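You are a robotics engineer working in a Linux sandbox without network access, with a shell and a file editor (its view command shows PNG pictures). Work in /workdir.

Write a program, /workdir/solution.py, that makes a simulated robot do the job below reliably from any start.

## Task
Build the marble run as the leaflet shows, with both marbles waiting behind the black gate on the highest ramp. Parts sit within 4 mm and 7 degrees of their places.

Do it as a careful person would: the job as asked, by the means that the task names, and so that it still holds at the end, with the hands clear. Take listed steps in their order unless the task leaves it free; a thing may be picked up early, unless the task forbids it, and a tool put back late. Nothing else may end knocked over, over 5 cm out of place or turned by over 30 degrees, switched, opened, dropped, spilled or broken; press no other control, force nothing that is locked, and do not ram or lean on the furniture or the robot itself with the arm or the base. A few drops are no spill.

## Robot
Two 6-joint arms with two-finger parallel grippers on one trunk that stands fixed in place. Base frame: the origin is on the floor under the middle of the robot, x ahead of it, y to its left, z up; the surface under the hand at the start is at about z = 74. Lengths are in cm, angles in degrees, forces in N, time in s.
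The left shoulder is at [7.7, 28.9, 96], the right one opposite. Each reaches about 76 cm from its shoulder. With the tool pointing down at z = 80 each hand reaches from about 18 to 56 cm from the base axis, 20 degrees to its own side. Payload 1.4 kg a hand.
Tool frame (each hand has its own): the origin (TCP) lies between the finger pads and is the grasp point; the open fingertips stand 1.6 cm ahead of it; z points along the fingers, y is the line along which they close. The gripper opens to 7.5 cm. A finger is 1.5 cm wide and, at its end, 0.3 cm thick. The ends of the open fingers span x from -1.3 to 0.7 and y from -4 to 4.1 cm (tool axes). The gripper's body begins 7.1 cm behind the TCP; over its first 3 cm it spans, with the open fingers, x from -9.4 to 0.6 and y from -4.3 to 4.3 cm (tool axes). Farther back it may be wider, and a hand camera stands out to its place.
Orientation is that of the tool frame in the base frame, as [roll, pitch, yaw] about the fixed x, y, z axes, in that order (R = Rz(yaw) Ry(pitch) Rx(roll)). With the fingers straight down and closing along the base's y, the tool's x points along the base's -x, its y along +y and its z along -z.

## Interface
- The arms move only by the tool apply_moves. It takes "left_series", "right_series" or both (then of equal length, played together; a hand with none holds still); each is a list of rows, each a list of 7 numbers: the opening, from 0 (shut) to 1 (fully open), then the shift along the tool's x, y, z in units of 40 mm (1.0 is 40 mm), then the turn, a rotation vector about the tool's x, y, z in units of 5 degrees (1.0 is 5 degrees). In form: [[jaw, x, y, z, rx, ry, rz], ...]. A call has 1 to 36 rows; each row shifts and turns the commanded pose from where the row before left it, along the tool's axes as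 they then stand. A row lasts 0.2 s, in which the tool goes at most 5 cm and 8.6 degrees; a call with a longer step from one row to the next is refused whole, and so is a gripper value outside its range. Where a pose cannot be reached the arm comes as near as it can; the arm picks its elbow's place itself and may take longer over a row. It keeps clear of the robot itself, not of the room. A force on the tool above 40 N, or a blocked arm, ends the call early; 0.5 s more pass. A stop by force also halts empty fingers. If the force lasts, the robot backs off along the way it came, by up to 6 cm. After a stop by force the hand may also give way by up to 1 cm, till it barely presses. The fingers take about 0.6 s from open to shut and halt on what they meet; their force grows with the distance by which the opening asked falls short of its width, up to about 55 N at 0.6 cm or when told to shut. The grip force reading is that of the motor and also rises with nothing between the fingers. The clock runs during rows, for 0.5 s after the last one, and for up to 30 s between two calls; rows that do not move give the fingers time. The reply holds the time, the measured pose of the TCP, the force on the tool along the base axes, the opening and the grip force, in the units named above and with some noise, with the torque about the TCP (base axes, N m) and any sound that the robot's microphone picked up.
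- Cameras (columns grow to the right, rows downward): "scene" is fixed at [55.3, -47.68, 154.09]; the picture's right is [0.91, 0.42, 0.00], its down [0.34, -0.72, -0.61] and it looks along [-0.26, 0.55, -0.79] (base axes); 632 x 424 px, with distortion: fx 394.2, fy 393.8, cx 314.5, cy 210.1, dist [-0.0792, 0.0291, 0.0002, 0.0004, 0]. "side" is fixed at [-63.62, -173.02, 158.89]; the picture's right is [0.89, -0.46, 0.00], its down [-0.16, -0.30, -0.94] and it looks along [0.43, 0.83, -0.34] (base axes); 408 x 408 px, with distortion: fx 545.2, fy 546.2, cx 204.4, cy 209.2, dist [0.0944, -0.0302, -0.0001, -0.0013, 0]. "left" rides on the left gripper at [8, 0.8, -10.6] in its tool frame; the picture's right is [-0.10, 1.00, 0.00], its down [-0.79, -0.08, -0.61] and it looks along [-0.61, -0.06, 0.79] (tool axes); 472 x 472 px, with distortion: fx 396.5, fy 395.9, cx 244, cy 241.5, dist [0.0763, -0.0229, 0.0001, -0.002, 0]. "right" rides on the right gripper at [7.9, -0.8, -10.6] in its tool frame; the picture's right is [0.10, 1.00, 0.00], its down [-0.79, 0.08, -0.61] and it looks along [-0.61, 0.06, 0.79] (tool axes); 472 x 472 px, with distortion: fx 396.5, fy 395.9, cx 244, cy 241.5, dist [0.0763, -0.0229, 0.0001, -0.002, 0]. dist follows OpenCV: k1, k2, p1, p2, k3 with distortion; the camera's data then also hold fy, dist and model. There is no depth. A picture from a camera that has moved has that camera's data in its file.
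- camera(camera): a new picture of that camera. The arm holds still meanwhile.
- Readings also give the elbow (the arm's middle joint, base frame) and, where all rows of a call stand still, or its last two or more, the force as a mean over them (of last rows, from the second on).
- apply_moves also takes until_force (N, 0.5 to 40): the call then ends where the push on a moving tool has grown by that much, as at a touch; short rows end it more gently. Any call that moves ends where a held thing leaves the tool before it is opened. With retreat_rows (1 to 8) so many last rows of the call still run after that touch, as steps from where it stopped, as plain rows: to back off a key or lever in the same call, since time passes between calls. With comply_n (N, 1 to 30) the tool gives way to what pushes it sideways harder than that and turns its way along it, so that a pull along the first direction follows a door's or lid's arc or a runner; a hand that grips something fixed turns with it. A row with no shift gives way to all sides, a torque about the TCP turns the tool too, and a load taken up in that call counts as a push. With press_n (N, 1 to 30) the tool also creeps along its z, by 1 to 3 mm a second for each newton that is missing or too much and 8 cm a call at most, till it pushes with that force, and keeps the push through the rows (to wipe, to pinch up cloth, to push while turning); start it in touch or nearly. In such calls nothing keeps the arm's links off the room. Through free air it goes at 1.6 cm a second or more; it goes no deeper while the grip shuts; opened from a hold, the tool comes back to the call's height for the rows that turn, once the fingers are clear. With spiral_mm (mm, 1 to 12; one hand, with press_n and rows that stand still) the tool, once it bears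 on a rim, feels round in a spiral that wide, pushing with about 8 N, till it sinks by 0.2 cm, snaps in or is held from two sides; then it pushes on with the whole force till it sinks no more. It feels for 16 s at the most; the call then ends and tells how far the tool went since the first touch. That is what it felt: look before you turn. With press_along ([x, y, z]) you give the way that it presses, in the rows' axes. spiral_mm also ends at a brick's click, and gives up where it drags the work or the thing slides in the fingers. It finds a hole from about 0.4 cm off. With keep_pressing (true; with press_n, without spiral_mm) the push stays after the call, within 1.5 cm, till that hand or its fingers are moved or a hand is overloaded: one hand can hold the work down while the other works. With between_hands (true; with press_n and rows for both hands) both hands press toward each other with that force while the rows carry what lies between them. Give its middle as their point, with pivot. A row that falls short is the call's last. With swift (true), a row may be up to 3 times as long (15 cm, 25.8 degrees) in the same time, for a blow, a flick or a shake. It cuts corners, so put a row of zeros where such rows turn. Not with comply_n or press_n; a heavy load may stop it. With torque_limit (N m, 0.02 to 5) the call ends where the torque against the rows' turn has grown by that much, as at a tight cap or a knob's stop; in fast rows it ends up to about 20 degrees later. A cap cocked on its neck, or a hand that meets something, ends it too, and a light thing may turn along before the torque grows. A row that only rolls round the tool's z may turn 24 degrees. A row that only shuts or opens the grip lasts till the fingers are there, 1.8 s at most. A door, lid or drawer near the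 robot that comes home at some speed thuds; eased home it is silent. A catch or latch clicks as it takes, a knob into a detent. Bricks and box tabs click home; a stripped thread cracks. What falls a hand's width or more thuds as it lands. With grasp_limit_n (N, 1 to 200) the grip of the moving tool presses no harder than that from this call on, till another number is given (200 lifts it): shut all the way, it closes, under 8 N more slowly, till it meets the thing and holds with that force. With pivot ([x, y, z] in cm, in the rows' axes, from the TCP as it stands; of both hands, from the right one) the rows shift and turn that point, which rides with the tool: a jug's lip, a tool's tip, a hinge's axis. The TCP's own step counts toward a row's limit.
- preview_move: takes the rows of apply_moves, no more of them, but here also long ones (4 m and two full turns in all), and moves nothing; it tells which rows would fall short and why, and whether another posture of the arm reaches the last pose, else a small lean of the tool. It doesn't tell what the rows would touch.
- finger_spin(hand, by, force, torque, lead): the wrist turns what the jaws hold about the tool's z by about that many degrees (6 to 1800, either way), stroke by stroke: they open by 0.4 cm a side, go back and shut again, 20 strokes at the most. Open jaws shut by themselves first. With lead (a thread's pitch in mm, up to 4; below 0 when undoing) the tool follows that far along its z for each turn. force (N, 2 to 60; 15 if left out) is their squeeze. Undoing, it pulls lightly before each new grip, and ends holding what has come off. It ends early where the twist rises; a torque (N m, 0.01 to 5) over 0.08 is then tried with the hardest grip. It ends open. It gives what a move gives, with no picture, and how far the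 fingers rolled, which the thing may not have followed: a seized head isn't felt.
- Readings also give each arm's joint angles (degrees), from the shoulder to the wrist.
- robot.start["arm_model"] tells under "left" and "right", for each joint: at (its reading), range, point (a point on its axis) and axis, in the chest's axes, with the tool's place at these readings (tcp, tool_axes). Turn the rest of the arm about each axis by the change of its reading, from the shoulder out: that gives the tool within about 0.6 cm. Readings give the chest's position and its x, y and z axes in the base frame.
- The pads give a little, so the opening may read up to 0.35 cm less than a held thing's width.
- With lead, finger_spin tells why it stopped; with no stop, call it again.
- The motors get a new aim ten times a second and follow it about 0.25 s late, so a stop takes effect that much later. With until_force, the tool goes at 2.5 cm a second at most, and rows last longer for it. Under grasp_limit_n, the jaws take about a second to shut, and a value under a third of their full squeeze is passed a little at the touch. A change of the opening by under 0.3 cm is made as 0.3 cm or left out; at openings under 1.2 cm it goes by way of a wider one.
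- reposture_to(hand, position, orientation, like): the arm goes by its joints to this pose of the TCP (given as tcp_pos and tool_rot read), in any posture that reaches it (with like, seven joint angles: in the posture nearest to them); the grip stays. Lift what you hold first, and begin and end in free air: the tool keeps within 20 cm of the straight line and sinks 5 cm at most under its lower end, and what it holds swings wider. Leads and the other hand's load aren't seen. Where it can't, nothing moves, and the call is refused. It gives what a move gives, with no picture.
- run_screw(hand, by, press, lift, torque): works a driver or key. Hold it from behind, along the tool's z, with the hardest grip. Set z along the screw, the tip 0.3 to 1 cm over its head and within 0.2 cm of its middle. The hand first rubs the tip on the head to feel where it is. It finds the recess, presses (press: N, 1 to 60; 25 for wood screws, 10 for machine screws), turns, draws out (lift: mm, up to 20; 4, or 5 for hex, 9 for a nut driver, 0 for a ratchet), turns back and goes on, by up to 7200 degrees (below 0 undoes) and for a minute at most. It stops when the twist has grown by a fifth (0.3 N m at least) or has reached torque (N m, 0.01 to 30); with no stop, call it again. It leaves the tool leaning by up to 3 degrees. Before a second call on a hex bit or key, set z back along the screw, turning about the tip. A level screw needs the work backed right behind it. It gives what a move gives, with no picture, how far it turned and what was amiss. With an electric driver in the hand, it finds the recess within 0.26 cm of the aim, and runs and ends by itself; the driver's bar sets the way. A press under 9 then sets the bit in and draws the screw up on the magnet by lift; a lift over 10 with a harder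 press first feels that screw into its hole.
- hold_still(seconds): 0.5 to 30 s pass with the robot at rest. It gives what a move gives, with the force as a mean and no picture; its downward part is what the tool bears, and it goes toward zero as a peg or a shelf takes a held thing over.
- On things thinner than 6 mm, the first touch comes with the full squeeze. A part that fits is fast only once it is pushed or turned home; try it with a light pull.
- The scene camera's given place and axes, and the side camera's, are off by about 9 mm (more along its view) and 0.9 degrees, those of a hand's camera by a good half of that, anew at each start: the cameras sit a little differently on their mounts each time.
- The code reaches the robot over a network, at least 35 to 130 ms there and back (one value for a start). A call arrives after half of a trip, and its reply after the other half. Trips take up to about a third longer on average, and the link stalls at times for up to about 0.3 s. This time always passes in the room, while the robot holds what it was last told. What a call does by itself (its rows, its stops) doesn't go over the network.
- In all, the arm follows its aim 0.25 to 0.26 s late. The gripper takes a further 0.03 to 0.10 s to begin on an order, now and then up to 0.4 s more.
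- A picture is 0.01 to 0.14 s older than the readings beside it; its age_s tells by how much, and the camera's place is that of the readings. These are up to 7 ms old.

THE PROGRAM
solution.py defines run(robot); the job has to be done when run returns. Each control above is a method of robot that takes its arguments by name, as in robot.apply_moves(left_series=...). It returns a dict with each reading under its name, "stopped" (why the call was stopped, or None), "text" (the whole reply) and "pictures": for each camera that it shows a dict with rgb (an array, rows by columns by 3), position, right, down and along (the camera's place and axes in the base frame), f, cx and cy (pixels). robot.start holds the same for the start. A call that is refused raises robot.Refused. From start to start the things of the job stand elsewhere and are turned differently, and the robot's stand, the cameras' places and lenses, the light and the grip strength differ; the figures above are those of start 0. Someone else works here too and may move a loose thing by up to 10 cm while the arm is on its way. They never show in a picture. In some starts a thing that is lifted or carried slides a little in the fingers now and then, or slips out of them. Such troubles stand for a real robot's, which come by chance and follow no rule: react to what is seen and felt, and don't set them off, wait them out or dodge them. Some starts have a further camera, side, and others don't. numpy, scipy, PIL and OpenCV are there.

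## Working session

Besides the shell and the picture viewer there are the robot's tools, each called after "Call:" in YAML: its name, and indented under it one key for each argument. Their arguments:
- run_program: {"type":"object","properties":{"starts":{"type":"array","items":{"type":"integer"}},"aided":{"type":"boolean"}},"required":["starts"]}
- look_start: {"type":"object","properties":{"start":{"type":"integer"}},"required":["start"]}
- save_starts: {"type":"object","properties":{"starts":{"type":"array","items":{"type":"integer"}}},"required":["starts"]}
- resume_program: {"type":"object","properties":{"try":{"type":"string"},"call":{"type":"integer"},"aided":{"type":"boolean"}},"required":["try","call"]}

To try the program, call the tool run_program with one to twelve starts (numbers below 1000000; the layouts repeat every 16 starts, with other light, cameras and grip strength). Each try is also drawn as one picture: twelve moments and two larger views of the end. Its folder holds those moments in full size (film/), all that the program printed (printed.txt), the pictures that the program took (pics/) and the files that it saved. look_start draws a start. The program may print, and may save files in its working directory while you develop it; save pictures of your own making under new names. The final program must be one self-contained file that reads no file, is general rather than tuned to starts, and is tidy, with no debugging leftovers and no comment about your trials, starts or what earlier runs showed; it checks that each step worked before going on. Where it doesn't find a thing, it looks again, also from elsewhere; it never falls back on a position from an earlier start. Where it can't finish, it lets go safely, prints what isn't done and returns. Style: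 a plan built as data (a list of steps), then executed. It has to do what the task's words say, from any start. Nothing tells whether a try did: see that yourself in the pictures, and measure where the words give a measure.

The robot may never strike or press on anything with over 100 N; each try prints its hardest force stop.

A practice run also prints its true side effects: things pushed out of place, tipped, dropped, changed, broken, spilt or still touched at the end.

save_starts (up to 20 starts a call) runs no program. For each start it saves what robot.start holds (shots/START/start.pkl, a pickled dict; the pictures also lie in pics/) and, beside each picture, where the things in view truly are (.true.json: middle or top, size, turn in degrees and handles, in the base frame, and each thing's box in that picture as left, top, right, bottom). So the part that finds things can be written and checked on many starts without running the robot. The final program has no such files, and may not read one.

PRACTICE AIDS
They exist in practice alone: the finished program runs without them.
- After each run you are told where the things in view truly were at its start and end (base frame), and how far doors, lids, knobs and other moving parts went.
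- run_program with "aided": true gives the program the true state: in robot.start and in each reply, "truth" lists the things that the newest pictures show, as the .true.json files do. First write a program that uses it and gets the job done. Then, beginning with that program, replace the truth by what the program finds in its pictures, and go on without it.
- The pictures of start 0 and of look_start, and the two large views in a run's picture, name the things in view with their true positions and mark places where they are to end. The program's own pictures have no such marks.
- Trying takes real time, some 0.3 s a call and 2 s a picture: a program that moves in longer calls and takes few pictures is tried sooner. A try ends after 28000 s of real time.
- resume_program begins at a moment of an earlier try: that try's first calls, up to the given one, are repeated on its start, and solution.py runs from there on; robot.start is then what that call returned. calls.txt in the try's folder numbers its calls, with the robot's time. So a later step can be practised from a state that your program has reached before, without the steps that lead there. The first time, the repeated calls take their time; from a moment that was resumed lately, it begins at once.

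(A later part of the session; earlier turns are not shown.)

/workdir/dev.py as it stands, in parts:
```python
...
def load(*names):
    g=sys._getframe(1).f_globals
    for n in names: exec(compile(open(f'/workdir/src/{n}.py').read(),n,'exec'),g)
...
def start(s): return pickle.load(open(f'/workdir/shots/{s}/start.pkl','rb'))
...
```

```bash
cd /workdir; cat src/c_parts.py src/d_chain.py; cat dev.py
```

```text
# ---------------------------------------------------------------- the parts (cm)

TABLE, BOARD, DECK = 74.0, 74.9, 77.0       # tops of the table, the parts boards and the base
POSTS = {'blue': 5.8, 'green': 9.4, 'yellow': 13.0, 'red': 16.6}
SOCKETS = {'blue': flat(6, -1, 0, 90), 'green': flat(-1, -6, 0, 0),     # x: the way its ramp runs
           'yellow': flat(-6, 1, 0, -90), 'red': flat(1, 6, 0, 180)}
RING = (6.0, 6.6)
SOCKET_DEPTH, COLLAR_DEPTH, SLOT, MARBLE = 2.4, 2.1, 2.84, 1.25
FALL = math.tan(math.radians(8))
TROUGH = np.array([[1, 0, 0, 0], [0, 1, 0, 0], [-FALL, 0, 1, 2.43], [0, 0, 0, 1]])

Grasp = collections.namedtuple('Grasp', 'tool width opening cost')


def finger_rings(opening, side):
    """A finger's sections from its end back to the palm, in the tool's frame."""
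    sections = [(1.55, -0.55, 0.27), (-1.2, -3.0, 0.75), (-4.0, -5.5, 1.9), (-6.6, -9.4, 2.5)]
    return np.array([[(x, side * (opening / 2 + y), z)
                      for x, y in ((0.58, 0), (0.58, thick), (back, 0.3), (back, 0))]
                     for z, back, thick in sections])


@functools.lru_cache(None)
def gripper(opening):
    """The hand's body at an opening, and dots all over it."""
    body = Shape()
    body.solids = [block((-9.4, 0.6), (-4.5, 4.5), (-10.1, -6.6)),
                   block((-8.6, -0.2), (-4.2, 4.2), (-14, -10.1)),
                   block((-0.2, 8), (-1.2, 1.2), (-12.6, -11.2)),
                   block((6.8, 9.4), (-2, 2), (-12.2, -9.4))]
    dots = []
    for solid in body.solids:
        sides = zip(solid.corners.min(0), solid.corners.max(0))
        grid = np.array(list(itertools.product(*(np.linspace(a, b, math.ceil((b - a) / 2.2) + 1)
                                                 for a, b in sides))))
        dots += list(grid[solid.distance(grid) > -0.01])
    for side in (-1, 1):
        rings = finger_rings(opening, side)
        for low, high, rows in zip(rings, rings[1:], (5, 3, 3)):
            body.solids.append(Solid(np.r_[low, high]))
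            for inner, outer, outer_back, inner_back in np.linspace(low, high, rows + 1):
                count = math.ceil((inner[0] - inner_back[0]) / 1.5) + 1
                dots += [*np.linspace(inner, inner_back, count), *np.linspace(outer, outer_back, count)]
    return body, np.unique(np.round(dots, 3), axis=0)


def finger_edges(opening):
    """The outline of the two fingers as their own hand's camera sees it."""
    edges = Shape(step=0.2)
    outer = np.array([(0.57, 0.27, 1.3), (0.585, 0.74, -1.2), (0.595, 1.9, -4.0)])
    outer[0, 1] = 0.305
    inner = np.array([(-0.64, 0, 1.4), (-1.775, 0, 0.14), (-5.5, 0.25, -4.0)])
    end = np.array([(0.57, 0.03, 1.51), (0.57, 0.24, 1.51)])
    for side in (-1, 1):
        for line, out in ((outer, side * EY), (inner, -side * EY), (end, EZ)):
            line = (line + (0, opening / 2, 0)) * (1, side, 1)
            for a, b in zip(line, line[1:]):
                for point in edges.along(a, b):
                    edges.add_samples([point, unit(b - a), out, out], Shape.OUTER, '')
    return edges


def grasps(point, across, way, leans, width, gap=1.3, depth=0.6, cost=0.0):
    """Grasps that close across a point, coming in along a way that leans about the closing line."""
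    for side, lean in itertools.product((1, -1), leans):
        y, z = side * across, turn(across * lean) @ way
        tool = pose(point, np.c_[np.cross(y, z), y, z]) @ pose((0.15, 0, -depth))
        yield Grasp(tool, width, min(width + gap, 7.5), cost + min(abs(lean), 90) / 60)


class Kind:
    """What a sort of part looks like, how it can lie and how it can be held."""

    def __init__(self, shape, solids=None, turns=(0,), flips=(), holds=(), weight_at=None, step=0.5):
        self.shape, self.solids, self.step = shape, solids or shape.solids, step
        corners = np.concatenate([solid.corners for solid in self.solids])
        self.corners, self.box = corners, block(*zip(corners.min(0), corners.max(0)))
        self.middle, self.radius = self.box.middle, self.box.radius
        edges = [np.linspace(a, b, math.ceil(np.linalg.norm(b - a) / 1.5) + 1)
                 for solid in self.solids for a, b, _, _ in solid.edges()]
        dots = np.concatenate(edges)
        self.dots = dots[np.unique(np.round(dots / 0.7), axis=0, return_index=True)[1]]
        self.same = np.array([pose(axes=turn(EZ * yaw) @ turn(flip))
                              for flip in (0 * EX, *flips) for yaw in turns])
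        self.period = 360 / len(turns)
        self.grasps = [grasp for grasp in holds if self.takes(grasp)]
        self.rests = self.resting(self.middle if weight_at is None else np.array(weight_at))

    def distance(self, points):
        out = self.box.distance(points)
        near = out < 4
        if near.any():
            out[near] = np.min([solid.distance(points[near]) for solid in self.solids], axis=0)
        return out

    def takes(self, grasp):
        """Whether the hand fits round the part, open and shut."""
        _, shut = gripper(grasp.width + 0.1)
        palm = shut[shut[:, 2] < -6]
        return (self.distance(apply(grasp.tool, shut)).min() > 0.02
                and self.distance(apply(grasp.tool, palm)).min() > 0.6)

    def resting(self, centre):
        """The poses in which the part can lie on a level surface, upright first."""
        hull = Solid(self.corners)
        downs, rests = [], []
        for k in np.argsort(hull.normals[:, 2]):
            normal, offset = hull.normals[k], hull.offsets[k]
            foot = centre - (centre @ normal + offset + 0.01) * normal
            known = any((self.same[:, :3, :3] @ normal @ down > 0.97).any() for down in downs)
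            if hull.distance(foot) < -0.005 and not known:
                downs.append(normal)
                axes = Rotation.align_vectors([-EZ], [normal])[0].as_matrix()
                rests.append(pose((0, 0, -offset), axes))
        return rests


def make_base():
    shape = Shape([block((-10, 10), (-10, 10), (-3, 0))], 'wood', 0.5)
    for colour, socket in SOCKETS.items():
        rim = Shape([block((-1.5, 1.5), (-1.5, 1.5), (-0.5, 0.02), socket)], colour)
        shape.add_samples(rim.rows[rim.rows[:, 0, 2] > 0.01], Shape.OUTER, colour)
    for radius, out in ((3.33, 1), (3.02, -1)):
        shape.add_circle(radius, 0.3, 1, out, 'white', RING)
    return Kind(shape, step=0.7)


def make_board(length, fittings):
    shape = Shape([block((-8, 8), (-length / 2, length / 2), (-0.9, 0))], 'wood', 0.6)
    shape.add([block((x - a, x + a), (y - b, y + b), (0, height))
               for x, y, a, b, height in fittings], '')
    return Kind(shape, step=0.8)


def make_leaflet():
    sheet = block((-21, 21), (0, 0.2), (0, 29.7), pose(axes=turn((-26.8, 0, 0))))
    return Kind(Shape([sheet], 'white', 1.2), step=1.5,
                solids=[sheet, Solid(np.r_[sheet.corners, [(-15, 19.3, 0), (15, 19.3, 0)]])])


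def make_post(colour):
    half = POSTS[colour] / 2
    holds = [*grasps((0, 0, half - 1.3), EY, -EZ, range(-100, 101, 10), 2.0, gap=1.6),
             *grasps((0, 0, max(half - 4.5, 0)), EY, -EZ, range(-120, 121, 15), 2.0, gap=1.6, cost=1.0)]
    return Kind(Shape([block((-1, 1), (-1, 1), (-half, half))], colour, 0.2),
                turns=(0, 90, 180, 270), flips=[180 * EX], holds=holds, step=0.4)


def make_ramp():
    high, low = -6.9, 5.7
    collar = np.array(list(itertools.product((-1.46, 1.46), (-1.46, 1.46), (0.0, 1.0))))
    collar[:, 2] *= TROUGH[2, 3] - FALL * collar[:, 0]
    solids = [block((high, low), (-1.9, 1.9), (0, 0.31), TROUGH),
              block((high, low), (1.6, 1.9), (0, 1.6), TROUGH),
              block((high, low), (-1.9, -1.6), (0, 1.6), TROUGH),
              block((high, high + 4.3), (-1.9, -1.6), (0, 3.1), TROUGH),
              block((high, high + 0.3), (-1.9, 1.9), (0, 1.6), TROUGH), Solid(collar)]
    ribs = [block((SLOT + 0.25 * a, SLOT + 0.45 * a), (1.36 * b, 1.6 * b), (0.31, 1.58), TROUGH)
            for a in (-1, 1) for b in (-1, 1)]
    holds = []
    for x, cost in ((0, 0), (-1.6, 0.4), (1.6, 0.5), (-4.8, 1.2), (4.4, 1.4)):
        holds += grasps(apply(TROUGH, (x, 0, 0.8)), EY, -EZ, range(-170, 181, 10), 3.8, cost=cost)
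    for side in (-1, 1):
        holds += grasps((0, 0, 1.0), EX, side * EY, range(-90, 91, 15), 2.92, cost=2.0)
    return Kind(Shape(solids + ribs), solids, holds=holds, weight_at=(-0.8, 0, 2.9))


def make_cup():
    shape = Round(2.95, 2.8, 'orange', 0.3)
    for radius, z, up, out in ((2.95, 2.8, 1, 1), (2.65, 2.8, 1, -1), (2.95, 0, -1, 1)):
        shape.add_circle(radius, z, up, out, 'orange')
    holds = [*grasps((0, 0, 1.7), EY, -EZ, range(-60, 61, 15), 5.9, gap=1.6),
             *grasps((0, 0, 1.1), EY, -EZ, range(120, 241, 30), 5.9, gap=1.6)]
    return Kind(shape, turns=range(0, 360, 15), holds=holds)


def make_gate():
    solids = [block((-0.2, 0.2), (-1.55, 1.55), (0, 2.3)), block((-0.2, 0.2), (-1.2, 1.2), (2.3, 3.7))]
    holds = [*grasps((0, 0, 3.2), EY, -EZ, range(-70, 71, 10), 2.4, gap=1.6, depth=0.9),
             *grasps((0, 0, 3.0), EX, -EZ, range(-70, 71, 10), 0.4, gap=1.8, cost=0.8),
             *grasps((0, 0, 0.8), EY, -EZ, range(-170, 181, 20), 3.1, depth=1.2, cost=1.0),
             *grasps((0, 0, 0.8), EX, -EZ, range(90, 271, 30), 0.4, gap=1.8, cost=1.0)]
    return Kind(Shape(solids, 'black', 0.15), turns=(0, 180), holds=holds, step=0.3)


def make_marble():
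    holds = grasps((0, 0, 0), EY, -EZ, range(-60, 61, 15), 2.5, gap=1.8, depth=0.85)
    kind = Kind(Round(MARBLE, 0, 'teal', 0.15), turns=range(0, 360, 15), holds=holds, step=0.4)
    kind.rests = [pose((0, 0, MARBLE))]
    return kind


def make_kinds():
    holders = [(x, y, 1.5, 1.5, 1.4) for x in (-4, 3.5) for y in (5, 11)]
    holders += [(4.5, -2.5, 0.6, 2.1, 0.8), (2.5, -9.8, 0.8, 0.8, 0.3), (-4.5, -9.8, 0.8, 0.8, 0.3)]
    pegs = [(0.6, y, 1.0, 1.0, 2.3) for y in (-8.8, -2.4, 4.0, 10.4)]
    return {'base': make_base(), 'leaflet': make_leaflet(),
            'post board': make_board(28, holders), 'ramp board': make_board(27, pegs),
            'cup': make_cup(), 'ramp': make_ramp(), 'gate': make_gate(), 'marble': make_marble(),
            **{colour + ' post': make_post(colour) for colour in POSTS}}
# ---------------------------------------------------------------- kinematics

JOINTS = [0, 1, 3, 4, 5, 6]               # the six readings that belong to real joints
DOWN = np.diag([-1.0, 1.0, -1.0])


def about(axis, degrees):
    """Rotation matrices about one of the three axes."""
    angle = np.radians(degrees)
    i, j = (axis + 1) % 3, (axis + 2) % 3
    m = np.zeros(np.shape(angle) + (3, 3))
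    m[..., axis, axis] = 1
    m[..., i, i] = m[..., j, j] = np.cos(angle)
    m[..., j, i] = np.sin(angle)
    m[..., i, j] = -np.sin(angle)
    return m


class Chain:
    """An arm's geometry: a turning foot, three parallel joints, and a wrist that swings and rolls."""

    def __init__(self, model, chest):
        point = np.array(model['point'])[JOINTS] + chest
        at = np.array(model['at'])[JOINTS]
        self.limits = np.array(model['range'])[JOINTS].T
        self.hand = model['axis'][0][2]
        self.foot = np.r_[point[0, :2], point[1, 2]]
        heading = about(2, self.hand * at[0])
        upper, fore, wrist = np.diff(point[1:5], axis=0) @ heading
        down = about(1, at[1:4].sum())[:, 2]
        self.offset = (point[1] - point[0]) @ heading[:, 0]
        self.lengths = np.linalg.norm(upper), np.linalg.norm(fore), wrist @ down
        self.kink = math.degrees(math.atan2(fore[0], fore[2])) - at[1] - at[2]
        self.tip = np.zeros(3)
        bare = self.tool(at)
        self.tip = (model['tcp'] + np.asarray(chest) - bare[:3, 3]) @ bare[:3, :3]

    def links(self, q):
        """For joint angles: shoulder, elbow, wrist, hand pivot; the joints' axes; the tool's pose."""
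        q = np.asarray(q, float)
        heading = about(2, self.hand * q[..., 0])
        pitches = np.cumsum(q[..., 1:4], axis=-1) + (0, self.kink, 0)
        points = [self.foot + self.offset * heading[..., 0]]
        for i, length in enumerate(self.lengths):
            frame = heading @ about(1, pitches[..., i])
            points.append(points[-1] + length * frame[..., 2])
        axes = frame @ about(0, self.hand * (q[..., 4] - 90)) @ about(2, self.hand * q[..., 5])
        tool = np.zeros(q.shape[:-1] + (4, 4))
        tool[..., :3, :3], tool[..., :3, 3], tool[..., 3, 3] = axes, points[-1] + axes @ self.tip, 1
        pins = [self.hand * heading[..., 2], *[heading[..., 1]] * 3,
                self.hand * frame[..., 0], self.hand * axes[..., 2]]
        return np.stack(points, axis=-2), np.stack(pins, axis=-2), tool

    def tool(self, q):
        return self.links(q)[2]

    def slopes(self, q, point):
        """Shift (cm) and turn (degrees) of a point on the hand for one degree of each joint."""
        points, pins, _ = self.links(q)
        centres = np.r_[[self.foot], points, points[-1:]]
        return np.r_[np.radians(np.cross(pins, point - centres)).T, pins.T]

    def torques(self, q):
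        """Roughly what the arm's own weight puts on each joint, in N m."""
        points, pins, tool = self.links(q)
        palm = tool[..., :3, 3] + tool[..., :3, :3] @ (-4, 0, -9)
        shoulder, elbow, wrist, pivot = np.moveaxis(points, -2, 0)
        masses = [(1, 1.0, (shoulder + elbow) / 2), (2, 1.0, (elbow + wrist) / 2),
                  (3, 0.8, pivot), (5, 0.7, palm)]
        out = np.zeros(np.shape(q))
        for joint, centre in enumerate([shoulder, elbow, wrist, pivot, pivot], 1):
            lever = sum(kg * (place - centre) for last, kg, place in masses if last >= joint)
            out[..., joint] = 0.0981 * (pins[..., joint, :] * np.cross(lever, -EZ)).sum(axis=-1)
        return out

    def solve(self, tool):
        """Joint angles for tool poses, elbow up, and how many degrees they are from any limit."""
        upper, fore, wrist = self.lengths
        pivot = tool[..., :3, 3] - tool[..., :3, :3] @ self.tip - self.foot
        heading = np.degrees(np.arctan2(pivot[..., 1], pivot[..., 0]))
        m = about(2, -heading) @ tool[..., :3, :3]
        pitch = np.arctan2(m[..., 0, 2], m[..., 2, 2]) % (2 * np.pi)
        out = np.hypot(pivot[..., 0], pivot[..., 1]) - self.offset - wrist * np.sin(pitch)
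        up = pivot[..., 2] - wrist * np.cos(pitch)
        stretch = (out ** 2 + up ** 2 - upper ** 2 - fore ** 2) / (2 * upper * fore)
        bend = np.arccos(np.clip(stretch, -1, 1))
        lean = np.arctan2(out, up) - np.arctan2(fore * np.sin(bend), upper + fore * np.cos(bend))
        lean, bend, pitch = np.degrees([lean, bend, pitch])
        elbow = bend - self.kink
        q = np.stack([self.hand * heading, lean, elbow, pitch - lean - elbow,
                      90 - self.hand * np.degrees(np.arcsin(np.clip(m[..., 1, 2], -1, 1))),
                      self.hand * np.degrees(np.arctan2(m[..., 1, 0], m[..., 1, 1]))], axis=-1)
        room = np.minimum(q - self.limits[0], self.limits[1] - q).min(axis=-1)
        return q, np.minimum(room, (bend - 12) / 2)
import collections, functools, heapq, itertools, math, pickle, json, glob, time, sys, os
import cv2, numpy as np
from scipy.spatial import ConvexHull
from scipy.spatial.transform import Rotation
from scipy import ndimage, optimize
np.set_printoptions(linewidth=200,suppress=True,precision=2)
def load(*names):
    g=sys._getframe(1).f_globals
    for n in names: exec(compile(open(f'/workdir/src/{n}.py').read(),n,'exec'),g)
def truth(s):
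    out={}
    for f in glob.glob(f'/workdir/shots/{s}/pics/*.true.json'):
        for t in json.load(open(f))['things']: out[(t['name'],tuple(t['centre']))]=t
    return list(out.values())
def start(s): return pickle.load(open(f'/workdir/shots/{s}/start.pkl','rb'))
def sheet(ims,cols,out='/workdir/tmp/m.png'):
    h=max(i.shape[0] for i in ims); w=max(i.shape[1] for i in ims); rows=math.ceil(len(ims)/cols)
    W=np.zeros((rows*h,cols*w,3),np.uint8)
    for k,i in enumerate(ims): W[(k//cols)*h:(k//cols)*h+i.shape[0],(k%cols)*w:(k%cols)*w+i.shape[1]]=i
    cv2.imwrite(out,W[...,::-1])
def draw(fit,k=2,crop=None,which=None,pad=25):
    pics=[]
    for p,_,_ in fit.views:
        if not any(p is q for q in pics): pics.append(p)
    out=[]
    for p in pics:
        im=cv2.resize(np.clip(p.rgb,0,255).astype(np.uint8),None,fx=k,fy=k,interpolation=cv2.INTER_CUBIC)
        allpx=[]
        for i,o in enumerate(fit.outlines):
            if o.picture is not p: continue
            hits=fit.hits[i] if hasattr(fit,'hits') and len(fit.hits[i])==len(o) else np.zeros(len(o))
            for u,h in zip(o.pixels,hits):
                c=(0,255,0) if h>0.4 else (255,0,255)
                x,y=np.rint((u+0.5)*k-0.5).astype(int); im[y:y+1+(k>2),x:x+1+(k>2)]=c
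            allpx+=list(o.pixels)
        if crop and allpx:
            a=np.maximum(np.min(allpx,0)-pad,0).astype(int)*k; b=(np.max(allpx,0)+pad).astype(int)*k
            im=im[a[1]:b[1],a[0]:b[0]]
        if p.size[0]==472: im=im[::-1,::-1]
        out.append(np.ascontiguousarray(im))
    return out
def scatter(series,xr,yr,title='',size=(400,300),step=(1,0.5)):
    W,H=size; im=np.full((H,W,3),255,np.uint8); f=lambda x,y:(int((x-xr[0])/(xr[1]-xr[0])*W),int(H-(y-yr[0])/(yr[1]-yr[0])*H))
    for x in np.arange(math.ceil(xr[0]/step[0])*step[0],xr[1],step[0]): cv2.line(im,f(x,yr[0]),f(x,yr[1]),(0,0,0) if abs(x)<1e-6 else (215,215,215))
    for y in np.arange(math.ceil(yr[0]/step[1])*step[1],yr[1],step[1]): cv2.line(im,f(xr[0],y),f(xr[1],y),(0,0,0) if abs(y)<1e-6 else (215,215,215))
    for (xs,ys),c in zip(series,[(220,0,0),(0,0,220),(255,150,0),(0,180,180),(0,150,0),(150,0,150)]):
        for x,y in zip(xs,ys): cv2.circle(im,f(x,y),2,c,-1)
    cv2.putText(im,title,(4,14),0,0.5,(0,0,0)); cv2.rectangle(im,(0,0),(W-1,H-1),(0,0,0)); return im
```

```bash
cd /workdir; cat tmp/x1.py tmp/x2.py tmp/s1.py tmp/p1.py; cat tmp/e4.py; cat tmp/g3.py
```

```text
import pickle
class A:
    def __init__(s,robot,name):
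        s.robot,s.name=robot,name; d=robot.start
        s.c=Chain(d['arm_model'][name],d['chest position']); s.read(d); s.aim=s.q.copy(); s.jaw=1.0
        T=s.c.tool(s.q)
        s.read(robot.reposture_to(hand=name,position=T[:3,3].tolist(),orientation=Rotation.from_matrix(T[:3,:3]).as_euler('xyz',degrees=True).tolist(),like=np.insert(s.q,2,0).tolist()))
    def read(s,r):
        s.r=r; q=np.array(r[s.name+'_joint angles'])[JOINTS]
        p=s.c.tool(q)[:3,3]; J=s.c.slopes(q,p)[:3]
        s.q=q+J.T@np.linalg.solve(J@J.T+0.1*np.eye(3),np.array(r[s.name+'_tcp_pos'])-p)
    def play(s,aims):
        T=s.c.tool(np.array([s.aim]+list(aims))); ds=[six_of(inverse(a)@b) for a,b in zip(T,T[1:])]
        rows=[[s.jaw,*(d[:3]/4).tolist(),*(d[3:]/5).tolist()] for d in ds]; s.aim=np.array(aims[-1])
        r=s.robot.apply_moves(**{s.name+'_series':rows}); s.read(r)
        if r['stopped'] or 'reach' in r['text']: print(r['text'])
    def ramp(s,a,n,still=1): return list(np.linspace(s.aim,a,n+1)[1:])+[a]*still
def hand(x,y,z,yaw=0,pitch=0): return pose((x,y,z),turn((0,0,yaw))@turn((0,-pitch,0))@DOWN)
def run(robot):
    np.set_printoptions(precision=2,suppress=True,linewidth=200)
    a=A(robot,'right'); LO=np.array([-.47,-2,-.9,-.8,-.75,-.8]); HI=np.array([.47,1.3,.8,.8,.75,.8]); MID=(LO+HI)/2
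    I=np.eye(6); out=[]
    for T in (hand(42,-8,94,20,20),):
        q,_=a.c.solve(T); a.play(a.ramp(q,12,2)); print('at',a.q,a.aim-a.q)
        q0=a.q.copy(); a.play(a.ramp(a.q+MID,2,2)); print('centre',a.q-q0)
        for j in (1,2,3):
            for n in (2,6):
                for k,(sg) in enumerate((1,1,1,-1,-1,-1)):
                    q1=a.q.copy(); goal=q0+I[j]*(k%3-1)*0.2
                    back=a.q+MID; back[j]=goal[j]-sg*1.5+(LO if sg>0 else HI)[j]
                    end=a.q+MID; end[j]=goal[j]+(HI if sg>0 else LO)[j]
                    mid=end.copy(); mid[j]-=sg*1.5
                    a.play(a.ramp(back,2,1)+[mid]+list(np.linspace(mid,end,n+1)[1:])+[end])
                    print('slide',j,n,sg,'band %.2f'%(a.aim-a.q)[j],'others',(a.q-q1)*(1-I[j]))
        for j in (1,2,3):
            for sg in (1,-1):
                res=[]
                for ex in (0.0,0.2,0.4,0.6,0.8,1.0):
                    q1=a.q.copy(); c=a.q+MID; p=c.copy(); p[j]=a.q[j]+(HI if sg>0 else LO)[j]+sg*ex
                    a.play([c,p,c,c]); res.append((a.q-q1)[j])
                print('pulse',j,sg,np.array(res),'others',(a.q-q1)*(1-I[j]))
import pickle
class A:
    def __init__(s,robot,name):
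        s.robot,s.name=robot,name; d=robot.start
        s.c=Chain(d['arm_model'][name],d['chest position']); s.read(d); s.aim=s.q.copy(); s.jaw=1.0
        T=s.c.tool(s.q)
        s.read(robot.reposture_to(hand=name,position=T[:3,3].tolist(),orientation=Rotation.from_matrix(T[:3,:3]).as_euler('xyz',degrees=True).tolist(),like=np.insert(s.q,2,0).tolist()))
    def read(s,r):
        s.r=r; q=np.array(r[s.name+'_joint angles'])[JOINTS]
        p=s.c.tool(q)[:3,3]; J=s.c.slopes(q,p)[:3]
        s.q=q+J.T@np.linalg.solve(J@J.T+0.1*np.eye(3),np.array(r[s.name+'_tcp_pos'])-p)
    def play(s,aims):
        T=s.c.tool(np.array([s.aim]+list(aims))); ds=[six_of(inverse(a)@b) for a,b in zip(T,T[1:])]
        rows=[[s.jaw,*(d[:3]/4).tolist(),*(d[3:]/5).tolist()] for d in ds]; s.aim=np.array(aims[-1])
        r=s.robot.apply_moves(**{s.name+'_series':rows}); s.read(r)
        if r['stopped'] or 'reach' in r['text']: print(r['text'])
    def ramp(s,a,n,still=1): return list(np.linspace(s.aim,a,n+1)[1:])+[a]*still
def hand(x,y,z,yaw=0,pitch=0): return pose((x,y,z),turn((0,0,yaw))@turn((0,-pitch,0))@DOWN)

def run(robot):
    a=A(robot,'right'); LO=np.array([-.47,-2,-.9,-.8,-.75,-.8]); HI=np.array([.47,1.3,.8,.8,.75,.8]); MID=(LO+HI)/2
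    rng=np.random.default_rng(1); out=[]
    for T in (hand(42,-8,94,20,20),hand(33,-6,88,-30,0)):
        q,_=a.c.solve(T); a.play(a.ramp(q,12,2)); a.play(a.ramp(a.q+MID,2,2))
        for k in range(90):
            sg=np.where(rng.random(6)<0.5+0.25*(q-a.q),1,-1); n=1+k%2
            amp=np.array([.47,1.6,.8,.75,.7,.75])+rng.random(6)*np.array([.6,2.2,1.5,1.3,.8,.8])*(1.3 if n==1 else 0.9)
            q1=a.q.copy(); c=a.q+MID; p=c+sg*amp
            a.play([c]+[p]*n+[c]); out.append((n,q1,p-q1,a.q-q1))
    pickle.dump(out,open('pulse.pkl','wb'))
import sys; sys.path.insert(0,'/workdir')
from dev import *
load('a_geom','b_vision','c_parts')
t0=time.time(); K=make_kinds(); print('kinds',time.time()-t0,len(gripper(5.)[1]))
for n,k in K.items(): print(n,len(k.shape.rows),len(k.dots),len(k.grasps),[(round(tilt_of(r)),round(r[2,3],2)) for r in k.rests])
NAMES={'base':'marble run base','leaflet':'marble run leaflet','cup':'catch cup','ramp':'wooden ramp','gate':'start gate','marble':'glass marble'}
AREA={'base':(28,62,-16,16),'leaflet':(48,85,-25,25),'post board':(25,58,-45,-12),'ramp board':(25,58,12,45),'ramp':(15,72,5,50)}
Z={'base':74,'leaflet':74,'post board':74,'ramp board':74}
for s in map(int,sys.argv[1:]):
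    p=Picture(start(s)['pictures']['scene']); T=truth(s); print('start',s); sw={}
    for n,k in K.items():
        t0=time.time()
        dist=np.linalg.norm(p.eye[:3,3]-(42,0,75)); shrink=round(max(1,p.focal[0]/dist*k.step/2.2)*2)/2
        if shrink not in sw: sw[shrink]=Sweep(p,shrink)
        r=np.hypot(*k.corners[:,:2].T).max(); ny=max(1,round(np.radians(k.period)*r/k.step/1.3)) if k.period>20 else 1
        yaws=np.arange(ny)*k.period/ny
        if 'board' in n or n=='leaflet': yaws=yaws[np.abs(wrap(yaws+90))<35]
        lying=raised(k.rests[0] if n!='leaflet' else np.eye(4),Z.get(n,74.9))
        found=sw[shrink].best(k.shape,lying,yaws,AREA.get(n,(12,68,-50,0)),k.step,12); t1=time.time()
        tr=[t for t in T if t['name']==NAMES.get(n,n)]; out=[]
        for sc,W in found:
            f=Fit([(p,k.shape,[])],lambda x:[inverse(p.eye)@swung(W,np.r_[x[:2],0,0,0,x[2]],W[:3,3])],[k.step,k.step,np.degrees(k.step/r)],tries=0)
            c=apply(W,k.middle); ok=any(np.hypot(*(c[:2]-t['centre'][:2]))<3.2 and (k.period<20 or abs(wrap(yaw_of(W)-t['yaw'],k.period))<(10 if r>4 else 25)) for t in tr)
            out.append(f"{'*' if ok else ''}{sc*100:.0f}/{f.match*100:.0f}")
        print(f'  {n:12s}{t1-t0:.1f}+{time.time()-t1:.1f}s',*out)
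import sys; sys.path.insert(0,'/workdir')
from dev import *
load('a_geom','b_vision')
B=[block((-12,12),(-40,40),(80,85.5))]
if len(sys.argv)>1: B=eval(sys.argv[1])
ims=[]
for s,c in ((3,'scene'),(14,'scene'),(1,'scene'),(11,'scene'),(0,'side'),(3,'side')):
    p=Picture(start(s)['pictures'][c]); im=np.clip(p.rgb**0.55*13,0,255).astype(np.uint8)
    for b in B:
        for a,e,_,_ in b.edges():
            for u in p.project(np.linspace(a,e,40)):
                if p.inside(u): im[int(u[1]+.5),int(u[0]+.5)]=(0,255,0)
    ims.append(im)
sheet(ims,2)
import sys; sys.path.insert(0,'/workdir/tmp'); sys.path.insert(0,'/workdir')
from e2 import *
d=start(0); out=pickle.load(open('tmp/b2.pkl','rb'))
data={}
for h in ('right','left'):
    c=Chain(d['arm_model'][h],d['chest position'])
    D=[o for o in out if o[0]==h]
    Q=np.array([np.array(o[3][h+'_joint angles'])[JOINTS] for o in D])
    for i,o in enumerate(D):
        p=c.tool(Q[i])[:3,3]; J=c.slopes(Q[i],p)[:3]; Q[i]+=J.T@np.linalg.solve(J@J.T+0.1*np.eye(3),np.array(o[3][h+'_tcp_pos'])-p)
    data[h]=(c,D,Q,c.torques(Q),np.sign(np.diff(np.r_[[np.array(d[h+'_joint angles'])[JOINTS]],Q],axis=0)))
SP=dict(off=[2]*6,flex=[1]*6,dir=[.3]*6,lin=[1]*6,tool=[.5]*3+[3]*3,foot=[.5]*3+[1]*3,wrot=[.5]*3+[3]*3,scale=[.02,.02],mount=[.03]*3+[.25]*3)
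def go(names):
    names=['mount']+names; sp=np.concatenate([SP[n] for n in names]); ends=np.cumsum([0]+[len(SP[n]) for n in names])
    def res(z,raw=False):
        r=[];b=z[:3]*[.05,.05,.3]
        for k,h in enumerate(data):
            c,D,Q,G,S=data[h]; x=z[3+k*len(sp):][:len(sp)]*sp; P={n:np.zeros(len(v)) for n,v in SP.items()}; P.update({n:x[a:e] for n,a,e in zip(names,ends,ends[1:])})
            T=c.tool(Q+P['off']+P['flex']*G+P['dir']*S+P['lin']*(Q-Q.mean(0))/57); F=pose(c.foot)@nudge(P['foot'])@pose(-c.foot)
            for o,t in zip(D,T):
                t=F@t@nudge(P['tool']); t=pose(t[:3,3]+P['wrot'][:3],turn(P['wrot'][3:])@t[:3,:3])
                E=o[1].copy(); v=E[:3,3]-(41.3,-2.3,77); E[:3,3]+=v*P['scale'][0]+E[:3,2]*(v@E[:3,2])*P['scale'][1]
                E=flat(41.3+b[0],-2.3+b[1],0,b[2])@flat(-41.3,2.3,0)@E
                e=six_of(inverse(E)@t@nudge(P['mount'])@CAM[h])
                r.append(six_of(inverse(E@inverse(CAM[h]))@t@nudge(P['mount'])) if raw else np.linalg.solve(np.linalg.cholesky(o[2]+np.diag([.03]*3+[.08]*3)**2),e))
        return np.array(r) if raw else np.r_[np.ravel(r),z]
    s=optimize.least_squares(res,np.zeros(3+2*len(sp)),max_nfev=6)
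    print(names[1:],'cost %.0f'%s.cost,'rms',res(s.x,True).std(0),'base',s.x[:3]*[.05,.05,.3])
    for k in (0,1):
        x=s.x[3+k*len(sp):][:len(sp)]*sp; print('      ',*[f'{n}{x[a:e]*(100 if n=="scale" else 1)}' for n,a,e in zip(names,ends,ends[1:])])
for n in (['off'],['off','scale'],['off','flex','scale'],['wrot'],['wrot','scale'],['off','foot'],['off','wrot','flex'],['off','wrot','tool','flex','scale','dir']): go(n)
import sys; sys.path.insert(0,'/workdir')
from dev import *
load('a_geom','b_vision'); exec(open('tmp/shapefit.py').read())
L=pickle.load(open('runs/008_start0/log.pkl','rb'))
def tool(rd,h): return pose(rd[h+'_tcp_pos'],Rotation.from_euler('xyz',rd[h+'_tool_rot'],degrees=True).as_matrix())
NOM={'right':[7.91,-0.84,-10.69,-30.59,-27.76,80.99],'left':[8.0,0.71,-10.62,-28.53,-31.3,91.72]}
MN={'right':[-.42,-.11,-.28,-.03,-.46,-.22],'left':[-.19,.38,-.25,-.36,.32,.49]}
CAM={h:nudge(np.array(NOM[h]))@nudge(np.array(MN[h])) for h in NOM}
P=dict(zt=1.5,xa=0.5,xb=-0.55,t0=0.2,zk=-1.3,xak=0.6,xbk=-3.05,tk=0.7,zb=-4.0,xab=0.7,xbb=-5.3,tb=1.9,yb=0.05,y0=0.0,yk=0.02,zm=0.3,xbm=-1.7,ym=0.)
def lines(p,w):
    out=[]
    for s in (1,-1):
        f=lambda x,y,z:(x,s*(w/2+p['y0']+y),z)
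        out+=[(f(p['xa'],p['t0'],p['zt']),f(p['xak'],p['tk'],p['zk']),s),(f(p['xak'],p['tk'],p['zk']),f(p['xab'],p['tb'],p['zb']),s),
              (f(p['xb'],0,p['zt']),f(p['xbm'],p['ym'],p['zm']),-s),(f(p['xbm'],p['ym'],p['zm']),f(p['xbb'],p['yb'],p['zb']),-s),
              (f(p['xa'],0,p['zt']),f(p['xa'],p['t0'],p['zt']),0)]
    return out
N=[10,10,5,12,1]*2
def samples(p,w):
    pts=[];tan=[];out=[]
    for (a,b,s),n in zip(lines(p,w),N):
        a=np.array(a);b=np.array(b); t=(np.arange(n)+0.7)/(n+0.4) if n>1 else np.array([.5])
        pts+=list(a+np.outer(t,b-a)); tan+=[unit(b-a)]*n; out+=[(0,s,0) if s else (0,0,1)]*n
    return np.array(pts),np.array(tan),np.array(out,float)
groups=[]
for h in ('right','left'):
    groups.append([CAM[h],[(Picture(d),arms[c][3]) for tag,c,d,arms,_ in L[:12] if c==h and arms[c][3]>2],nudge(np.array(NOM[h])),h])
noms={'left':[],'right':[]}
for s in list(range(1,21))+[28,29,30,46,62,78]:
    d=start(s)
    for h in ('right','left'):
        p=Picture(d['pictures'][h]); M=inverse(tool(d,h))@p.eye; noms[h].append(six_of(M)); groups.append([M.copy(),[(p,7.5)],M,h])
for h in noms: print(h,np.mean(noms[h],0),np.std(noms[h],0))
def find(p,w,M,reach,P):
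    pts,tan,out=samples(P,w); E=inverse(M)
    u=p.pixels(apply(E,pts)); run=unit(p.pixels(apply(E,pts+0.01*tan))-u); n=run[:,::-1]*(1,-1)
    n*=np.sign((n*(p.pixels(apply(E,pts+0.01*out))-u)).sum(1,keepdims=True))
    st=np.arange(-reach-1,reach+2); c=p.sample(u[:,None]+st[:,None]*n[:,None]).mean(2)
    g=(c[:,2:]-c[:,:-2])/2
    dark=np.minimum.accumulate(c[:,::-1],1)[:,::-1]
    g=g*(c[:,:-2]<70); k=np.clip(g.argmax(1),1,g.shape[1]-2); r=np.arange(len(k))
    g=(c[:,2:]-c[:,:-2])/2
    off=k-reach+0.5*(g[r,k+1]-g[r,k-1])/(2*g[r,k]-g[r,k+1]-g[r,k-1]+1e-6)
    ok=(g[r,k]>5)&p.inside(u,5)&(np.abs(off)<reach)
    return ok,u+off[:,None]*n,n
free=['xa','xb','t0','zk','xak','tk','xab','xbb','tb','yb','zm','xbm','ym','zt']
P0=dict(P)
for rd,reach in enumerate((30,20,10,6,4,3,3)):
    data=[[(p,w,*find(p,w,g[0],reach,P)) for p,w in g[1]] for g in groups]
    def gres(Q,M,nom,dat):
        E=inverse(M); r=[(((p.pixels(apply(E,samples(Q,w)[0]))-px)*n).sum(1))[ok] for p,w,ok,px,n in dat]
        return np.concatenate(r),six_of(inverse(nom)@M)/[.3,.3,.3,.35,.35,.35]*0.5
    sc=max(0.5,reach/6)
    rob=lambda r:np.sign(r)*sc*np.sqrt(np.log1p((r/sc)**2))
    def res(x):
        Q=dict(P); Q.update({k:P[k]+x[i] for i,k in enumerate(free)}); out=[]
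        for n,(g,dat) in enumerate(zip(groups,data)):
            r,pr=gres(Q,g[0]@nudge(x[len(free)+6*n:][:6]),g[2],dat); out+=[rob(r),pr]
        return out+[np.array([(Q[k]-P0[k])/(0.3 if rd>1 else 0.01) for k in free])]
    x=np.zeros(len(free)+6*len(groups)); sizes=[len(r) for r in res(x)]; ends=np.cumsum([0]+sizes)
    S=np.zeros((ends[-1],len(x)),bool); S[:,:len(free)]=1
    for n in range(len(groups)): S[ends[2*n]:ends[2*n+2],len(free)+6*n:len(free)+6*n+6]=1
    s=optimize.least_squares(lambda x:np.concatenate(res(x)),x,jac_sparsity=S,max_nfev=8,x_scale='jac')
    for i,k in enumerate(free): P[k]+=s.x[i]
    for n,g in enumerate(groups): g[0]=g[0]@nudge(s.x[len(free)+6*n:][:6])
    print({k:round(float(P[k]),3) for k in free},np.median(np.abs(s.fun)))
D=np.array([six_of(inverse(g[2])@g[0]) for g in groups]); print(D[:2],D.mean(0),D.std(0))
ims=[]
for g in groups[:2]+groups[2::11][:4]:
    p,w=g[1][0]; p.eye=g[0]; k=3
    im=cv2.resize(np.clip(p.rgb**0.7*5.3,0,255).astype(np.uint8),None,fx=k,fy=k,interpolation=cv2.INTER_CUBIC)
    for u in (p.project(samples(P,w)[0])+0.5)*k-0.5: cv2.circle(im,tuple(np.rint(u).astype(int)),1,(0,255,0),-1)
    im=im[::-1,::-1]
    u=(471-p.project(np.array([0,w/2*(1 if g[3]=='left' else -1),0.])))*k; x=int(u[0]); y=int(u[1])
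    ims.append(np.ascontiguousarray(im[y-330:y+130,max(x-220,0):x+220]))
sheet(ims,3)
```

View /workdir/start0/pics/000_scene.png

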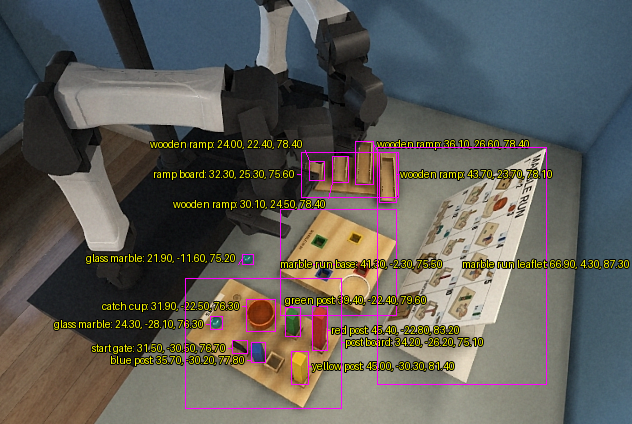

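```bash
cd /workdir; python3 -c "
import json,glob
for f in sorted(glob.glob('shots/0/pics/*scene.true.json')):
    d=json.load(open(f))
    for k in d:
        if k!='things': print(k,d[k])
    for t in d['things']: print(t)
"; python3 -c "
import pickle
s=pickle.load(open('/workdir/shots/0/start.pkl','rb')); print(s.keys()); print(s['arm_model']); print({k:(v if k!='rgb' else 0) for k,v in s['pictures']['left'].items()})"
```

```text
time_s 0.0
{'name': 'marble run base', 'centre': [41.3, -2.3, 75.5], 'size': [20.0, 20.0, 3.0], 'yaw': -94.0, 'tilt': 0, 'foot_top_z': [74.0, 77.0], 'box': [280, 209, 396, 315]}
{'name': 'catch cup', 'centre': [31.9, -22.5, 76.3], 'size': [5.9, 5.9, 2.8], 'yaw': -93.0, 'tilt': 0, 'foot_top_z': [74.9, 77.7], 'box': [246, 299, 275, 331]}
{'name': 'red post', 'centre': [45.4, -22.8, 83.2], 'size': [2.0, 2.0, 16.6], 'yaw': -93.0, 'tilt': 0, 'foot_top_z': [74.9, 91.5], 'box': [312, 306, 327, 350]}
{'name': 'wooden ramp', 'centre': [24.0, 22.4, 78.4], 'size': [12.6, 3.8, 6.5], 'yaw': -71.0, 'tilt': 0, 'foot_top_z': [75.2, 81.7], 'box': [309, 161, 324, 180]}
{'name': 'yellow post', 'centre': [45.0, -30.3, 81.4], 'size': [2.0, 2.0, 13.0], 'yaw': -93.0, 'tilt': 0, 'foot_top_z': [74.9, 87.9], 'box': [291, 351, 308, 384]}
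{'name': 'wooden ramp', 'centre': [30.1, 24.5, 78.4], 'size': [12.6, 3.8, 6.5], 'yaw': -71.0, 'tilt': 0, 'foot_top_z': [75.2, 81.7], 'box': [332, 156, 348, 182]}
{'name': 'green post', 'centre': [39.4, -22.4, 79.6], 'size': [2.0, 2.0, 9.4], 'yaw': -93.0, 'tilt': 0, 'foot_top_z': [74.9, 84.3], 'box': [285, 307, 300, 336]}
{'name': 'wooden ramp', 'centre': [36.1, 26.6, 78.4], 'size': [12.6, 3.8, 6.5], 'yaw': -71.0, 'tilt': 0, 'foot_top_z': [75.2, 81.7], 'box': [355, 141, 373, 184]}
{'name': 'blue post', 'centre': [35.7, -30.2, 77.8], 'size': [2.0, 2.0, 5.8], 'yaw': 119.0, 'tilt': 0, 'foot_top_z': [74.9, 80.7], 'box': [251, 342, 265, 362]}
{'name': 'wooden ramp', 'centre': [43.7, 23.7, 78.1], 'size': [12.6, 3.8, 6.5], 'yaw': -68.0, 'tilt': 0, 'foot_top_z': [74.9, 81.4], 'box': [379, 152, 396, 202]}
{'name': 'start gate', 'centre': [31.5, -30.5, 76.7], 'size': [0.4, 3.1, 3.7], 'yaw': -93.0, 'tilt': 0, 'foot_top_z': [74.9, 78.6], 'box': [232, 340, 247, 353]}
{'name': 'glass marble', 'centre': [21.9, -11.6, 75.2], 'size': [2.5, 2.5, 2.5], 'yaw': 93.0, 'tilt': 0, 'foot_top_z': [74.0, 76.5], 'box': [242, 254, 253, 264]}
{'name': 'glass marble', 'centre': [24.3, -28.1, 76.3], 'size': [2.5, 2.5, 2.5], 'yaw': -93.0, 'tilt': 0, 'foot_top_z': [75.0, 77.5], 'box': [210, 316, 222, 329]}
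{'name': 'ramp board', 'centre': [32.3, 25.3, 75.6], 'size': [16.0, 27.0, 3.2], 'yaw': -71.0, 'tilt': 0, 'foot_top_z': [74.0, 77.2], 'box': [301, 152, 398, 197]}
{'name': 'post board', 'centre': [34.2, -26.2, 75.1], 'size': [16.0, 28.0, 2.3], 'yaw': -93.0, 'tilt': 0, 'foot_top_z': [74.0, 76.3], 'box': [185, 278, 341, 408]}
{'name': 'marble run leaflet', 'centre': [66.9, 4.3, 87.3], 'size': [42.0, 19.3, 26.5], 'yaw': -95.0, 'tilt': 0, 'foot_top_z': [74.0, 100.5], 'box': [377, 147, 546, 384]}
dict_keys(['stopped', 'text', 't', 'left_tcp_pos', 'left_tool_rot', 'left_wrist_force', 'left_wrist_torque', 'left_grip_width', 'left_grasp_force', 'left_joint angles', 'left_elbow', 'right_tcp_pos', 'right_tool_rot', 'right_wrist_force', 'right_wrist_torque', 'right_grip_width', 'right_grasp_force', 'right_joint angles', 'right_elbow', 'chest position', 'chest axes', 'pictures', 'arm_model'])
{'left': {'at': [32.68, 18.81, 0.0, 86.34, 74.86, 90.86, 32.24], 'range': [[-148.0, 173.0], [-88.0, 118.0], [0.0, 0.0], [2.0, 175.0], [-88.0, 88.0], [2.0, 178.0], [-118.0, 118.0]], 'point': [[6.0, 30.0, -4.09], [7.68, 28.92, 0.0], [7.68, 28.92, 0.0], [14.85, 24.32, 24.99], [36.07, 10.71, 24.38], [39.39, 8.58, 16.98], [36.1, 10.75, 13.45]], 'axis': [[0.0, 0.0, -1.0], [0.54, 0.8417, 0.0], [0.0, 0.0, 0.0], [0.54, 0.8417, 0.0], [0.54, 0.8417, 0.0], [0.8417, -0.54, -0.0002], [-0.0079, -0.0127, 0.9999]], 'slides': [False, False, False, False, False, False, False], 'tcp': [31.8, 10.95, 0.32], 'tool_axes': [[-0.9999, 0.0078, -0.0078], [0.0077, 0.9999, 0.0128], [0.0079, 0.0127, -0.9999]]}, 'right': {'at': [27.76, 10.47, 0.0, 85.47, 83.83, 89.3, 27.04], 'range': [[-148.0, 173.0], [-88.0, 118.0], [0.0, 0.0], [2.0, 175.0], [-88.0, 88.0], [2.0, 178.0], [-118.0, 118.0]], 'point': [[6.0, -30.0, -4.09], [7.77,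 -29.07, 0.0], [7.77, -29.07, 0.0], [12.01, -26.83, 25.96], [34.13, -15.2, 29.39], [37.65, -13.34, 22.01], [34.15, -15.14, 18.46]], 'axis': [[0.0, 0.0, 1.0], [-0.4657, 0.8849, 0.0], [0.0, 0.0, 0.0], [-0.4657, 0.8849, 0.0], [-0.4657, 0.8849, 0.0], [-0.8849, -0.4657, -0.0039], [-0.0022, 0.0127, -0.9999]], 'slides': [False, False, False, False, False, False, False], 'tcp': [29.72, -15.03, 5.37], 'tool_axes': [[-0.9999, -0.0126, 0.0021], [-0.0125, 0.9998, 0.0127], [-0.0022, 0.0127, -0.9999]]}}
{'position': array([ 23.67,  11.66, 106.86]), 'right': array([0.1031, 0.9946, 0.0139]), 'down': array([ 0.7808, -0.0896,  0.6183]), 'along': array([ 0.6162, -0.053 , -0.7858]), 'f': 396.5, 'cx': 244.0, 'cy': 241.5, 'fy': 395.9, 'dist': array([ 0.0763, -0.0229,  0.0001, -0.002 ,  0.    ]), 'model': 'radial', 'age_s': 0.055, 'rgb': 0}
```

```bash
cd /workdir; python3 tmp/p1.py "[block((-10,14),(-42,42),(81.5,87.5))]"
```

```text
(no output)
```

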